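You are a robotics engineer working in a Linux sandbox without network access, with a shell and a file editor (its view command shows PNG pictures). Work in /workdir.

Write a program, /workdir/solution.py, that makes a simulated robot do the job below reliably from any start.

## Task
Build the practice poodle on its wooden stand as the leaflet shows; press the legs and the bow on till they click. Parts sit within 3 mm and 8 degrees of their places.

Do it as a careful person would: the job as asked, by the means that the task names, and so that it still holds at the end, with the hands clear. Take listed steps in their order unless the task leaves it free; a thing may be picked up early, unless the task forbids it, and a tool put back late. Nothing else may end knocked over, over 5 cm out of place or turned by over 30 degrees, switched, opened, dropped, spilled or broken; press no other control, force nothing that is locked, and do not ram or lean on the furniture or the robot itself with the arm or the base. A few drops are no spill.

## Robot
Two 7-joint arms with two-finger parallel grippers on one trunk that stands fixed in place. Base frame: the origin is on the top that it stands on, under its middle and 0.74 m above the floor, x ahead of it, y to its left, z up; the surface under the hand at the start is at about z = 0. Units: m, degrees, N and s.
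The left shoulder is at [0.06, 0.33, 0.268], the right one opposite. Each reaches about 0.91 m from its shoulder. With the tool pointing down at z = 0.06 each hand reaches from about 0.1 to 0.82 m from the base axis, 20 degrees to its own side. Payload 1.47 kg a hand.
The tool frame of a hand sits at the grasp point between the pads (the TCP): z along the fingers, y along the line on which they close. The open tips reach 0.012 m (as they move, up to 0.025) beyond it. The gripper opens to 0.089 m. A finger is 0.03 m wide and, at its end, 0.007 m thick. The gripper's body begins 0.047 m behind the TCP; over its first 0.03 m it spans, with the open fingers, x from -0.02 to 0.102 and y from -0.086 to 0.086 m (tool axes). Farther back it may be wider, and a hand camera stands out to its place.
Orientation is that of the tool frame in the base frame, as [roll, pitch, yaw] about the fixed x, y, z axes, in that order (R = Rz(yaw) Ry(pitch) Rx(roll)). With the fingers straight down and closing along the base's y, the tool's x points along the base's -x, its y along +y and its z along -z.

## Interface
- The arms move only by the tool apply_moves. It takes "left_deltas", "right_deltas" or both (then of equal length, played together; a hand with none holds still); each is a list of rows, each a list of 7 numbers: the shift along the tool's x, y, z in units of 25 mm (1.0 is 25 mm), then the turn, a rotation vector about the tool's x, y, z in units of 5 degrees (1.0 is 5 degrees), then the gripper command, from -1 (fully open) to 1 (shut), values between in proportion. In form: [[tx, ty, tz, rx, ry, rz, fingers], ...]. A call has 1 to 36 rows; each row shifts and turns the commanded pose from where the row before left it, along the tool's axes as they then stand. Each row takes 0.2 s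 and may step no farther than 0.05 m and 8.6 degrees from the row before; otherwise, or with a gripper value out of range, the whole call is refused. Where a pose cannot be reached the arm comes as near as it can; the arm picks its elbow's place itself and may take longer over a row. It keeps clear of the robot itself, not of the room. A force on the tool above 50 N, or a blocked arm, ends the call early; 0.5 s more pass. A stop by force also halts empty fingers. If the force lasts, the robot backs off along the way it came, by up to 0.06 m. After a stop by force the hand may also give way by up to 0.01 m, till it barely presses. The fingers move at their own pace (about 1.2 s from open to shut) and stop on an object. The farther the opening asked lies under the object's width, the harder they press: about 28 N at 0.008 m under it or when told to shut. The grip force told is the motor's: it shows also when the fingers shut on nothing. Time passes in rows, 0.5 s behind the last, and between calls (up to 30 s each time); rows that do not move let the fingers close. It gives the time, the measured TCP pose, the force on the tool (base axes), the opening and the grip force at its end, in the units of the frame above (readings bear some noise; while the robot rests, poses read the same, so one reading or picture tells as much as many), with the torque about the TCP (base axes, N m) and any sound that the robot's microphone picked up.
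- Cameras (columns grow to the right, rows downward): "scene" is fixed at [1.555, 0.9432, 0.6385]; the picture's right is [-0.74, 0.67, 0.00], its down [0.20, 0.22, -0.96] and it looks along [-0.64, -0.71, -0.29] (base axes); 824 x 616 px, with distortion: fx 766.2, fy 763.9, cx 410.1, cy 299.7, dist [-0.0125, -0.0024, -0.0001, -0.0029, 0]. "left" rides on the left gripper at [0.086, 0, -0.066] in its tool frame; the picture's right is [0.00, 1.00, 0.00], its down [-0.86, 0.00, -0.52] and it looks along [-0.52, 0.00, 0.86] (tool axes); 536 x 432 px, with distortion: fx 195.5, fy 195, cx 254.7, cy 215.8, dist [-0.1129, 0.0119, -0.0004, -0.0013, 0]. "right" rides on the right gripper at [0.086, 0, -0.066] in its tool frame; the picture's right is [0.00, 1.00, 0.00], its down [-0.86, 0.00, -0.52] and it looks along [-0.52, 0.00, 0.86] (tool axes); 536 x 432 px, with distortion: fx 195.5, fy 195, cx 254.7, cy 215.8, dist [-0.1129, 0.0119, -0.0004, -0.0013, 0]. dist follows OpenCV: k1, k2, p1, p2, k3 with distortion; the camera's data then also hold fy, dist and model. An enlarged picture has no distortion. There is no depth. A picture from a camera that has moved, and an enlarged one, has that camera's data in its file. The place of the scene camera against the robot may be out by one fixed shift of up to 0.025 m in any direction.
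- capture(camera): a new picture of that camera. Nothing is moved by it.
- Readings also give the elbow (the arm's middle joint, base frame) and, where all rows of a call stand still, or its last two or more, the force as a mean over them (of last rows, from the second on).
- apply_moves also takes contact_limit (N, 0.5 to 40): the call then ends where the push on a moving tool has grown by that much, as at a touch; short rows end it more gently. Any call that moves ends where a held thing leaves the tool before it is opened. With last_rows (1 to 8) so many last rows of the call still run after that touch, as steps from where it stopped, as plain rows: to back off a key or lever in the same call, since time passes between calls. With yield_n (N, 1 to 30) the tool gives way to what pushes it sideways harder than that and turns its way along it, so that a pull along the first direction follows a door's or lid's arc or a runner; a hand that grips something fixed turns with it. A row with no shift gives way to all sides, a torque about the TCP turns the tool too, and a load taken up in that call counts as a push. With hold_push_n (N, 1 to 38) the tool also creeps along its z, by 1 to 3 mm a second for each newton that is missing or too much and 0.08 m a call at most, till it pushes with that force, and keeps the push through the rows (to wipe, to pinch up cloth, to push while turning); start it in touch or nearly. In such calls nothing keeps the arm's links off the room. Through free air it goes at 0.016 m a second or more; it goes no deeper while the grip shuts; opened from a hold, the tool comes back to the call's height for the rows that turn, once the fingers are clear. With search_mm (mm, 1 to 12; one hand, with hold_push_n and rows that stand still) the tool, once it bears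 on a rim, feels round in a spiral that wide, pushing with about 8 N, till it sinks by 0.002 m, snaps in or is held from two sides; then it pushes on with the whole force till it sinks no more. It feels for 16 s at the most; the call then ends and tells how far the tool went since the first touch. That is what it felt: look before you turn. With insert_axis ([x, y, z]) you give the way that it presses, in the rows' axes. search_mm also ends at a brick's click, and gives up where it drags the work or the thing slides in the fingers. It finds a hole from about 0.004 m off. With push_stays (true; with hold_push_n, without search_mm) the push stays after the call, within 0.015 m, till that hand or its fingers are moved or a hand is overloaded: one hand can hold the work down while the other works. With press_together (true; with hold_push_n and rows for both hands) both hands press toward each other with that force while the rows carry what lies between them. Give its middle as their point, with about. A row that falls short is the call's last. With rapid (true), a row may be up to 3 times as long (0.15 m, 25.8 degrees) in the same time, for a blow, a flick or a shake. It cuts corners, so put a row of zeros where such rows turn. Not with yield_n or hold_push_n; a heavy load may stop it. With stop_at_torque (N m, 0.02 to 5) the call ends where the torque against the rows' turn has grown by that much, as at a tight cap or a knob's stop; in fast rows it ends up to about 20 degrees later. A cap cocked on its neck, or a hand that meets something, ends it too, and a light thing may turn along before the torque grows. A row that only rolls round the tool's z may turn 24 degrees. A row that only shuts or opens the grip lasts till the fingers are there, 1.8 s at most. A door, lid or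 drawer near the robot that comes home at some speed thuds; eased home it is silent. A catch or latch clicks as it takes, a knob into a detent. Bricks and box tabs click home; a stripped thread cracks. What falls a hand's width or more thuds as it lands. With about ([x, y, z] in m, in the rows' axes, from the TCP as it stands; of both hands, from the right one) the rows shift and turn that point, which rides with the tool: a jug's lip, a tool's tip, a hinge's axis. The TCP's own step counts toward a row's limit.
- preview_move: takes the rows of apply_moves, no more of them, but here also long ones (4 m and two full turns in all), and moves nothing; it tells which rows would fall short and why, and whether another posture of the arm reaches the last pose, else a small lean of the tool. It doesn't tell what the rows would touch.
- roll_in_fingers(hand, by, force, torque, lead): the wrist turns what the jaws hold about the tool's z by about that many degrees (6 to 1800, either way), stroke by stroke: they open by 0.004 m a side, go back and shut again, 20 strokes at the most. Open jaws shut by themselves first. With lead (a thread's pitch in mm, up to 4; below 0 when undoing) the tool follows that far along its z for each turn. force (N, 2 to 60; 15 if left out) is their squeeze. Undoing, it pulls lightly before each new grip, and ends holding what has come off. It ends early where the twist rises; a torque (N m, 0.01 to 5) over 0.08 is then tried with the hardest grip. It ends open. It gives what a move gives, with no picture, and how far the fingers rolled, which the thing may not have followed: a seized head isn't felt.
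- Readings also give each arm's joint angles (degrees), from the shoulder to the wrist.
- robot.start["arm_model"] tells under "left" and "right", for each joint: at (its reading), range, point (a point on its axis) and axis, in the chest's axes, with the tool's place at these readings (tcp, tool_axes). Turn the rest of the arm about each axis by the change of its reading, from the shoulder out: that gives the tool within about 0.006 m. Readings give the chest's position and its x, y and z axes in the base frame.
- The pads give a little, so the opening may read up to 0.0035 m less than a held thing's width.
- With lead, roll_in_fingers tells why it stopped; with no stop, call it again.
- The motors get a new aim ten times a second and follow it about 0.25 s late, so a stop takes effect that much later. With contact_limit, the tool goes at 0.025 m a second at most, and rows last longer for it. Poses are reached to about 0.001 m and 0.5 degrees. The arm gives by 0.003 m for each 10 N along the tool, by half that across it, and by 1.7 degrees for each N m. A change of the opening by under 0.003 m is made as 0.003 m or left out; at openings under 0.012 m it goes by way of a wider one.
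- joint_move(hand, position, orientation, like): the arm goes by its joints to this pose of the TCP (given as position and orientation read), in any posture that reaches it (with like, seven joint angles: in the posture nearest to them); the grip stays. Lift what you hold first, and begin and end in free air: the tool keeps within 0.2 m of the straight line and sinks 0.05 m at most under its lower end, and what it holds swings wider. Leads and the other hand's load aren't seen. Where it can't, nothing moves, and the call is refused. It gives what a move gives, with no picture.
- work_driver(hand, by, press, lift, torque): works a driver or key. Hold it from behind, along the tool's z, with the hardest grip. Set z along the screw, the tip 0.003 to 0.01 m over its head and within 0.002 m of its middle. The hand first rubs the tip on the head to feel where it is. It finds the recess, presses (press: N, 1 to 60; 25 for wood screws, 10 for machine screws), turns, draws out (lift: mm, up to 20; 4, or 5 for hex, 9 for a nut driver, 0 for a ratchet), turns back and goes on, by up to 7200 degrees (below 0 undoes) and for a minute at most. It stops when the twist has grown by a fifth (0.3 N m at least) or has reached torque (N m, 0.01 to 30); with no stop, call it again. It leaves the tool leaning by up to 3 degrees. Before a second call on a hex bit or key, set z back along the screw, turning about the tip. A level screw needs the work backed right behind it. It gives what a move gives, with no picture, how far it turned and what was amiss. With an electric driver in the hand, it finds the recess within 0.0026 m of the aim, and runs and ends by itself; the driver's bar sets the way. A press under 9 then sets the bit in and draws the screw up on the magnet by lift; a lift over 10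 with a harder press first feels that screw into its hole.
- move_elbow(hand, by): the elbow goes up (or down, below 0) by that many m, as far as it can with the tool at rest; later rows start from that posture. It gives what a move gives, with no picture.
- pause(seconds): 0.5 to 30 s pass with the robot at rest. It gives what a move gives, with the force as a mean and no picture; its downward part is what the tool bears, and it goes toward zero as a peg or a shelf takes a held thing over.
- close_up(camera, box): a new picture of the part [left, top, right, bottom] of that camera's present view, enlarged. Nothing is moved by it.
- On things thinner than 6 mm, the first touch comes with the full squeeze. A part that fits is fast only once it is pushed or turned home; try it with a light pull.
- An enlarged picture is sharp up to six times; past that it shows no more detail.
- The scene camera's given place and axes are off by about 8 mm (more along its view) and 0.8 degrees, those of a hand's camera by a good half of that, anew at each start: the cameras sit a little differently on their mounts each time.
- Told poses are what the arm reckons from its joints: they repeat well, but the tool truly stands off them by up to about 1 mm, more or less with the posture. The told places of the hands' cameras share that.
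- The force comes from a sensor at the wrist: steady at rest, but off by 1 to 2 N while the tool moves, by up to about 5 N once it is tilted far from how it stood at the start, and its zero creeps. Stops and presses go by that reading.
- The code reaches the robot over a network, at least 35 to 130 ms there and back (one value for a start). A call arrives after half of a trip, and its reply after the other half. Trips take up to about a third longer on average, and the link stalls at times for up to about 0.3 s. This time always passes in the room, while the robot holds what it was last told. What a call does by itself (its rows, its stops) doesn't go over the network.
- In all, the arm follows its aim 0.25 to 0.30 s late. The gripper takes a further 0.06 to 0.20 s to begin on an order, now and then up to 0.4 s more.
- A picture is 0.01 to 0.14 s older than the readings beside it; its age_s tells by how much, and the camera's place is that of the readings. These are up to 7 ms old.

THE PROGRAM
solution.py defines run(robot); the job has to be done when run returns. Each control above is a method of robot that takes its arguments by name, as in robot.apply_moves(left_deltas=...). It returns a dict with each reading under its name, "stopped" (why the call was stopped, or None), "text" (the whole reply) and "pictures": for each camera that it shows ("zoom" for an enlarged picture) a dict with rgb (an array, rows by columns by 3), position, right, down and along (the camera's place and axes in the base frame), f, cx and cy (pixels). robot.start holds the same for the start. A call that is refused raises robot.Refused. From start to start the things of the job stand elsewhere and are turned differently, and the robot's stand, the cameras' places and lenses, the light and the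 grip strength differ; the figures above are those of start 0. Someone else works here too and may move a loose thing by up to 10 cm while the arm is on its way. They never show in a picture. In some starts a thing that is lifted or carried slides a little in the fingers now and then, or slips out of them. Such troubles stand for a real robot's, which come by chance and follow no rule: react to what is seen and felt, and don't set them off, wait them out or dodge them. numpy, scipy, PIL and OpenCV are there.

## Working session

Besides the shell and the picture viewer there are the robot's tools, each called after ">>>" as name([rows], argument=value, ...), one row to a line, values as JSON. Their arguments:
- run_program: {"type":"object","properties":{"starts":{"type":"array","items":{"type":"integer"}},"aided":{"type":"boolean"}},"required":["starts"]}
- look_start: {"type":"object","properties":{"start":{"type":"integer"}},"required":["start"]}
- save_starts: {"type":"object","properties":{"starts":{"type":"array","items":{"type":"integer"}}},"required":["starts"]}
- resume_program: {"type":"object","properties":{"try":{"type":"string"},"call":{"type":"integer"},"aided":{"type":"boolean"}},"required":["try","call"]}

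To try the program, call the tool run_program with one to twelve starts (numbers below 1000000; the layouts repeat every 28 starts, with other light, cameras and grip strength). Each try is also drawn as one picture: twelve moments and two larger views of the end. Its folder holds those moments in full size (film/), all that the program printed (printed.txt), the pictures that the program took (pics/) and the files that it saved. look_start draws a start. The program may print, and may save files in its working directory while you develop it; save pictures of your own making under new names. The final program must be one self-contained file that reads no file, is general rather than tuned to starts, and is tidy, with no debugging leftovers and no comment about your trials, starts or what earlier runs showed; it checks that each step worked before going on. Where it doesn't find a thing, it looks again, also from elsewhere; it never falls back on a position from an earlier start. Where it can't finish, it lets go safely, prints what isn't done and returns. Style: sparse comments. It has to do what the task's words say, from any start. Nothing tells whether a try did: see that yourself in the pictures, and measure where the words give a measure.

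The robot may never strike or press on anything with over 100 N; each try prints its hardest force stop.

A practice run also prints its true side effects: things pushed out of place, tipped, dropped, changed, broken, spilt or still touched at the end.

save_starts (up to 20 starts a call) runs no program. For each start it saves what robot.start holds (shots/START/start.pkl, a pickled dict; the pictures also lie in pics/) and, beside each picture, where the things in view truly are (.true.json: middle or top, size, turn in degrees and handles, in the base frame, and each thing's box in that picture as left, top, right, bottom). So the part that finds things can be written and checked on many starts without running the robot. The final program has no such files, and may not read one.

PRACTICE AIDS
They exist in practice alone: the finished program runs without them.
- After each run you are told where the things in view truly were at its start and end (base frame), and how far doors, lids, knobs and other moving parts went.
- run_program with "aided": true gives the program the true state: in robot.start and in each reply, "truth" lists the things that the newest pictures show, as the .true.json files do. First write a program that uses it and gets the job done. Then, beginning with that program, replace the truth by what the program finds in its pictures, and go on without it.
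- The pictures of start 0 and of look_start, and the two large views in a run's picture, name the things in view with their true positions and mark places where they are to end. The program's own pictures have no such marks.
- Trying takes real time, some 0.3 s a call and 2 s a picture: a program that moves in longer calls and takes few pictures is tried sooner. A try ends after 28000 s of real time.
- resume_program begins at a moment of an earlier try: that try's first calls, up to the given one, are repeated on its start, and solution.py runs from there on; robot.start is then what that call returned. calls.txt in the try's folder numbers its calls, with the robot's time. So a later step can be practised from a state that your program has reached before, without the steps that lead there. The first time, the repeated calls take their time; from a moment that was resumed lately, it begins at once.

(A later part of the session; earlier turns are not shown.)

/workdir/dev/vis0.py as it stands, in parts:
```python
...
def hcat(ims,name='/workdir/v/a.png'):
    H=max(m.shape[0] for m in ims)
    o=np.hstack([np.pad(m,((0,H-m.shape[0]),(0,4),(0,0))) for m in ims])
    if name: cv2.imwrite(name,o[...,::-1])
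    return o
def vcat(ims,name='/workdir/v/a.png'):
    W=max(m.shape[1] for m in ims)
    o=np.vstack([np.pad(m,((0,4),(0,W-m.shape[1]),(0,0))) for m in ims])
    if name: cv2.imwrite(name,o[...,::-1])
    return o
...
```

View /workdir/v/a.png

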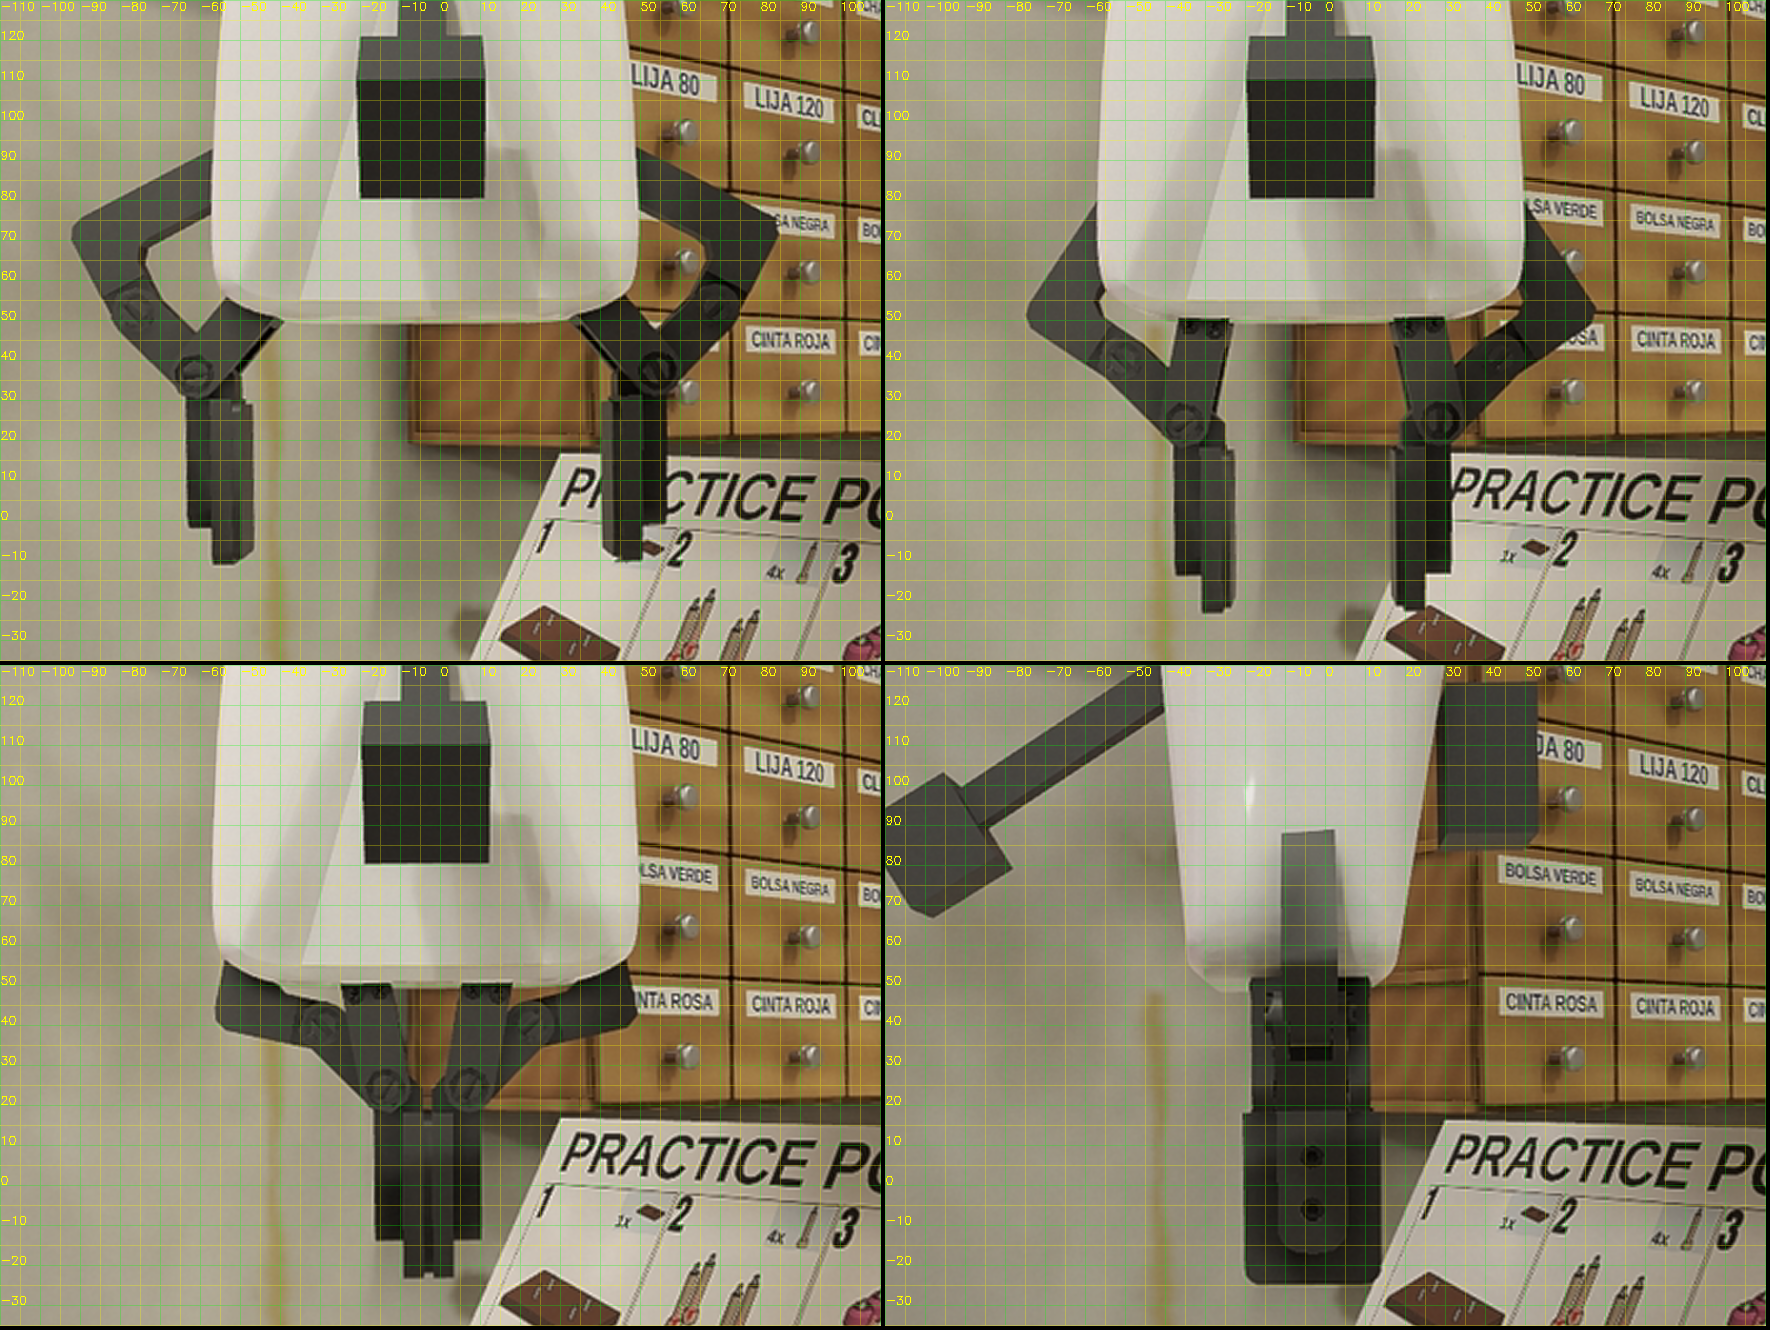

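View /workdir/start0/pics/000_scene.png

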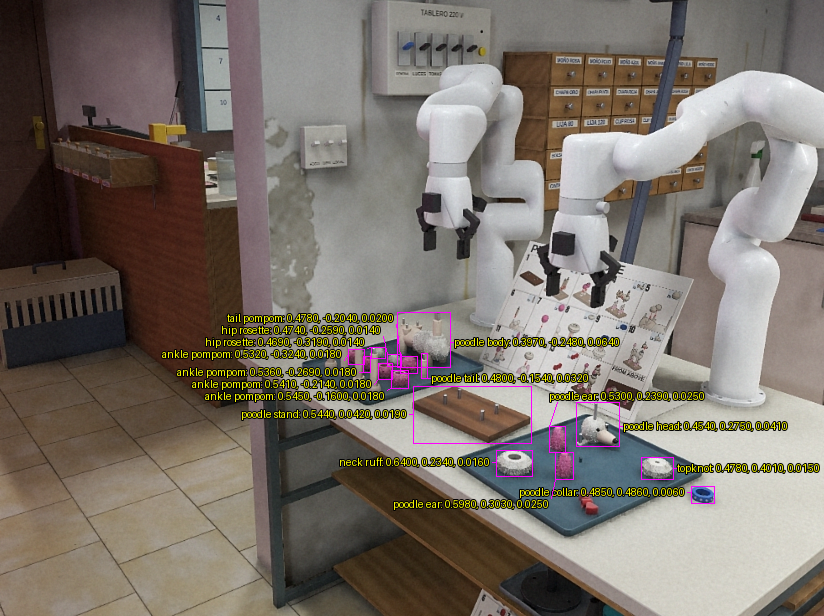

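```bash
cd /workdir && cat > /tmp/a.py <<'E'
import sys; sys.path.insert(0,'dev')
from vis0 import *
L=pickle.load(open('runs/007_start7/log.pkl','rb'))
print([(i,e['tag'],e['h'][0],round(e['f']),round(e['position'][2],2),round(e['along'][2],2)) for i,e in enumerate(L)])
E
python /tmp/a.py
```

```text
[(0, 'cal', 'l', 630, np.float64(0.2), np.float64(-0.86)), (1, 'cal', 'l', 631, np.float64(0.2), np.float64(-0.86)), (2, 'cal', 'l', 630, np.float64(0.2), np.float64(-0.86)), (3, 'cal', 'l', 630, np.float64(0.2), np.float64(-0.85)), (4, 'cal', 'l', 630, np.float64(0.2), np.float64(-0.86)), (5, 'cal', 'l', 552, np.float64(0.2), np.float64(-0.86)), (6, 'cal', 'l', 730, np.float64(0.15), np.float64(-0.57)), (7, 'headtop', 'l', 829, np.float64(0.21), np.float64(-0.86)), (8, 'headside', 'l', 858, np.float64(0.16), np.float64(-0.61)), (9, 'headfront', 'l', 938, np.float64(0.16), np.float64(-0.61)), (10, 'eartop', 'l', 825, np.float64(0.19), np.float64(-0.85)), (11, 'earside', 'l', 1154, np.float64(0.13), np.float64(-0.62)), (12, 'rufftop', 'l', 824, np.float64(0.18), np.float64(-0.86)), (13, 'ruffside', 'l', 1153, np.float64(0.12), np.float64(-0.62)), (14, 'collartop', 'l', 824, np.float64(0.18), np.float64(-0.86)), (15, 'collarside', 'l', 1153, np.float64(0.11), np.float64(-0.61)), (16, 'topknottop', 'l', 826, np.float64(0.18), np.float64(-0.86)), (17, 'topknotside', 'l', 1153, np.float64(0.12), np.float64(-0.61)), (18, 'bowtop', 'l', 823, np.float64(0.17), np.float64(-0.86)), (19, 'bowside', 'l', 1153, np.float64(0.11), np.float64(-0.61)), (20, 'bowfront', 'l', 938, np.float64(0.12), np.float64(-0.61)), (21, 'bowback', 'l', 937, np.float64(0.11), np.float64(-0.61)), (22, 'cal', 'r', 630, np.float64(0.21), np.float64(-0.86)), (23, 'cal', 'r', 631, np.float64(0.2), np.float64(-0.86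)), (24, 'cal', 'r', 630, np.float64(0.2), np.float64(-0.86)), (25, 'cal', 'r', 630, np.float64(0.2), np.float64(-0.85)), (26, 'cal', 'r', 631, np.float64(0.2), np.float64(-0.86)), (27, 'cal', 'r', 554, np.float64(0.2), np.float64(-0.86)), (28, 'cal', 'r', 730, np.float64(0.16), np.float64(-0.59)), (29, 'legtop', 'r', 913, np.float64(0.24), np.float64(-0.86)), (30, 'legside', 'r', 1035, np.float64(0.22), np.float64(-0.69)), (31, 'legside', 'r', 1035, np.float64(0.21), np.float64(-0.67)), (32, 'ankletop', 'r', 911, np.float64(0.24), np.float64(-0.86)), (33, 'ankleside', 'r', 1035, np.float64(0.19), np.float64(-0.67)), (34, 'ankleside', 'r', 1035, np.float64(0.13), np.float64(-0.67)), (35, 'balltop', 'r', 916, np.float64(0.24), np.float64(-0.86)), (36, 'ballside', 'r', 1036, np.float64(0.19), np.float64(-0.67)), (37, 'rosettetop', 'r', 911, np.float64(0.24), np.float64(-0.86)), (38, 'rosetteside', 'r', 1035, np.float64(0.18), np.float64(-0.67)), (39, 'bodytop', 'r', 483, np.float64(0.24), np.float64(-0.86)), (40, 'bodyside', 'r', 730, np.float64(0.22), np.float64(-0.67)), (41, 'bodyside', 'r', 730, np.float64(0.22), np.float64(-0.67))]
```

```bash
cd /workdir && cat > /tmp/a.py <<'E'
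import sys; sys.path.insert(0,'dev')
from vis0 import *
L=pickle.load(open('runs/007_start7/log.pkl','rb'))
I=[0,7,10,12,14,16,18,20,29,32,35,39]
vcat([hcat([L[i]['rgb'] for i in I[k:k+3]],None) for k in range(0,12,3)])
E
python /tmp/a.py
```

```text
(no output)
```

View /workdir/v/a.png

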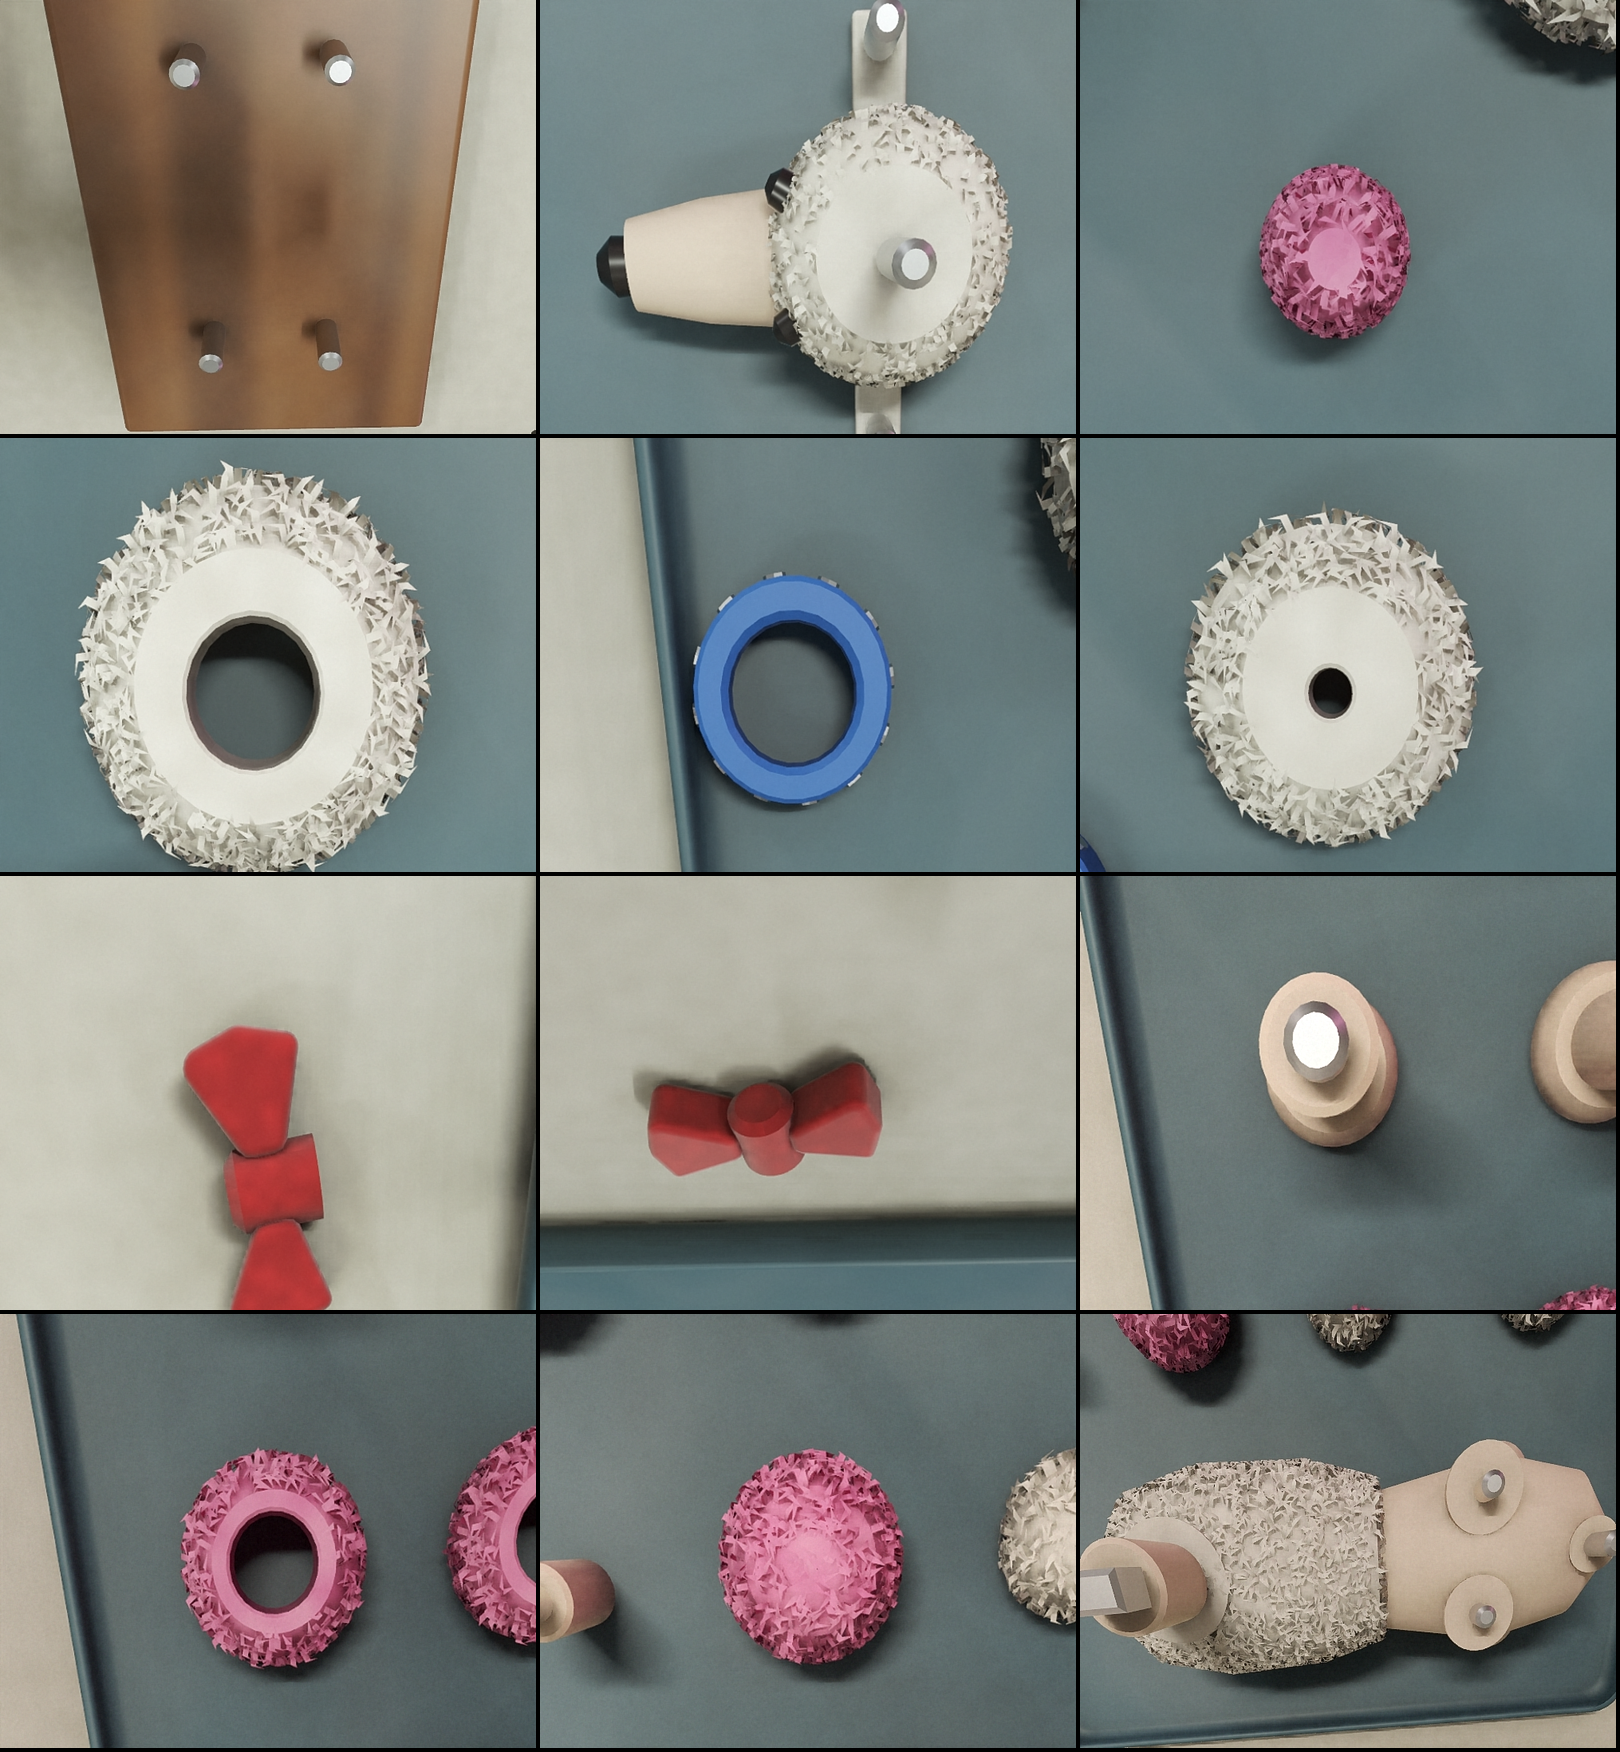

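```bash
cd /workdir && cat > /tmp/a.py <<'E'
import sys; sys.path.insert(0,'dev')
from vis0 import *
import json
L=pickle.load(open('runs/007_start7/log.pkl','rb'))
I=[8,11,13,17,19,21,30,34,36,38,40,41]
vcat([hcat([L[i]['rgb'] for i in I[k:k+3]],None) for k in range(0,12,3)])
s=pickle.load(open('shots/7/start.pkl','rb'))
print({k:v for k,v in s.items() if k not in('pictures','text')})
for t in json.load(open('shots/7/pics/000_scene.true.json'))['things']: print(t['name'],t['centre'],t['size'],t['yaw'])
E
python /tmp/a.py; ls shots/7/pics
```

```text
{'stopped': None, 'clock': 0.0, 'left_position': [0.4107, 0.2148, 0.3004], 'left_orientation': [-179.9, 0.0, -180.0], 'left_force': [0.0, 0.0, 0.0], 'left_wrist_torque': [0.0, 0.0, 0.0], 'left_width': 0.0888, 'left_grasp_force': 0.0, 'left_joint angles': [39.7, -22.7, -18.0, 126.2, -7.0, 75.6, -155.3], 'left_elbow': [0.0189, 0.3851, 0.5581], 'right_position': [0.4515, -0.0991, 0.249], 'right_orientation': [180.0, 0.0, -179.9], 'right_force': [0.0, 0.0, 0.0], 'right_wrist_torque': [0.0, 0.0, 0.0], 'right_width': 0.0888, 'right_grasp_force': 0.0, 'right_joint angles': [26.2, -3.6, 4.3, 117.5, 0.3, 66.1, -149.8], 'right_elbow': [0.0889, -0.3119, 0.564], 'chest position': [-0.0, 0.0001, 0.268], 'chest axes': [[1.0, -0.0002, 0.0], [0.0002, 1.0, 0.0], [0.0, 0.0, 1.0]], 'arm_model': {'left': {'at': [39.67, -22.69, -18.0, 126.15, -7.0, 75.56, -155.28], 'range': [[-175.0, 175.0], [-116.0, 118.0], [-175.0, 175.0], [-3.0, 181.0], [-175.0, 175.0], [-95.0, 178.0], [-175.0, 175.0]], 'point': [[0.06, 0.33, 0.0], [0.06, 0.33, 0.0], [-0.027, 0.4022, 0.2704], [0.0188, 0.3852, 0.2896], [0.3415, 0.2471, 0.2792], [0.3415, 0.2471, 0.2792], [0.4106, 0.2151, 0.1823]], 'axis': [[0.0, 0.0, -1.0], [0.6383, 0.7698, 0.0], [0.297, -0.2463, -0.9226], [0.3875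, 0.9141, -0.1192], [-0.8799, 0.4054, 0.248], [0.4182, 0.9084, -0.0012], [-0.0008, 0.0017, 1.0]], 'slides': [False, False, False, False, False, False, False], 'tcp': [0.4107, 0.2149, 0.0325], 'tool_axes': [[-1.0, 0.0001, -0.0008], [0.0001, 1.0, -0.0017], [0.0008, -0.0017, -1.0]]}, 'right': {'at': [26.15, -3.61, 4.27, 117.5, 0.31, 66.11, -149.82], 'range': [[-175.0, 175.0], [-116.0, 118.0], [-175.0, 175.0], [-3.0, 181.0], [-175.0, 175.0], [-95.0, 178.0], [-175.0, 175.0]], 'point': [[0.06, -0.33, 0.0], [0.06, -0.33, 0.0], [0.0434, -0.3381, 0.2925], [0.0886, -0.3116, 0.2958], [0.3859, -0.1375, 0.2279], [0.3859, -0.1375, 0.2279], [0.4515, -0.0991, 0.1309]], 'axis': [[0.0, 0.0, 1.0], [-0.4408, 0.8976, 0.0], [-0.0566, -0.0278, 0.998], [-0.5062, 0.8624, -0.0047], [0.7894, 0.4612, -0.4051], [-0.5043, 0.8635, 0.0003], [-0.0002, 0.0002, -1.0]], 'slides': [False, False, False, False, False, False, False], 'tcp': [0.4515, -0.0991, -0.0189], 'tool_axes': [[-1.0, -0.002, 0.0002], [-0.002, 1.0, 0.0002], [-0.0002, 0.0002, -1.0]]}}}
poodle stand [0.486, 0.092, 0.019] [0.2, 0.12, 0.038] 91.0
ankle pompom [0.553, -0.272, 0.018] [0.034, 0.034, 0.027] 94.0
ankle pompom [0.549, -0.217, 0.018] [0.034, 0.034, 0.027] 94.0
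ankle pompom [0.545, -0.162, 0.018] [0.034, 0.034, 0.027] 94.0
ankle pompom [0.541, -0.107, 0.018] [0.034, 0.034, 0.027] 94.0
poodle body [0.408, -0.217, 0.064] [0.16, 0.06, 0.12] 94.0
hip rosette [0.49, -0.276, 0.014] [0.027, 0.027, 0.02] 94.0
hip rosette [0.486, -0.217, 0.014] [0.027, 0.027, 0.02] 94.0
poodle tail [0.476, -0.112, 0.032] [0.013, 0.013, 0.055] 94.0
tail pompom [0.482, -0.162, 0.02] [0.033, 0.033, 0.032] 94.0
neck ruff [0.562, 0.295, 0.016] [0.055, 0.055, 0.023] 92.0
poodle collar [0.525, 0.462, 0.01] [0.033, 0.033, 0.011] 130.0
poodle head [0.372, 0.304, 0.041] [0.076, 0.077, 0.073] 92.0
poodle ear [0.452, 0.281, 0.025] [0.022, 0.022, 0.041] 92.0
poodle ear [0.503, 0.341, 0.025] [0.022, 0.022, 0.041] -16.0
topknot [0.56, 0.4, 0.015] [0.045, 0.045, 0.022] 178.0
000_left.json
000_left.png
000_left.true.json
000_right.json
000_right.png
000_right.true.json
000_scene.json
000_scene.png
000_scene.true.json
```

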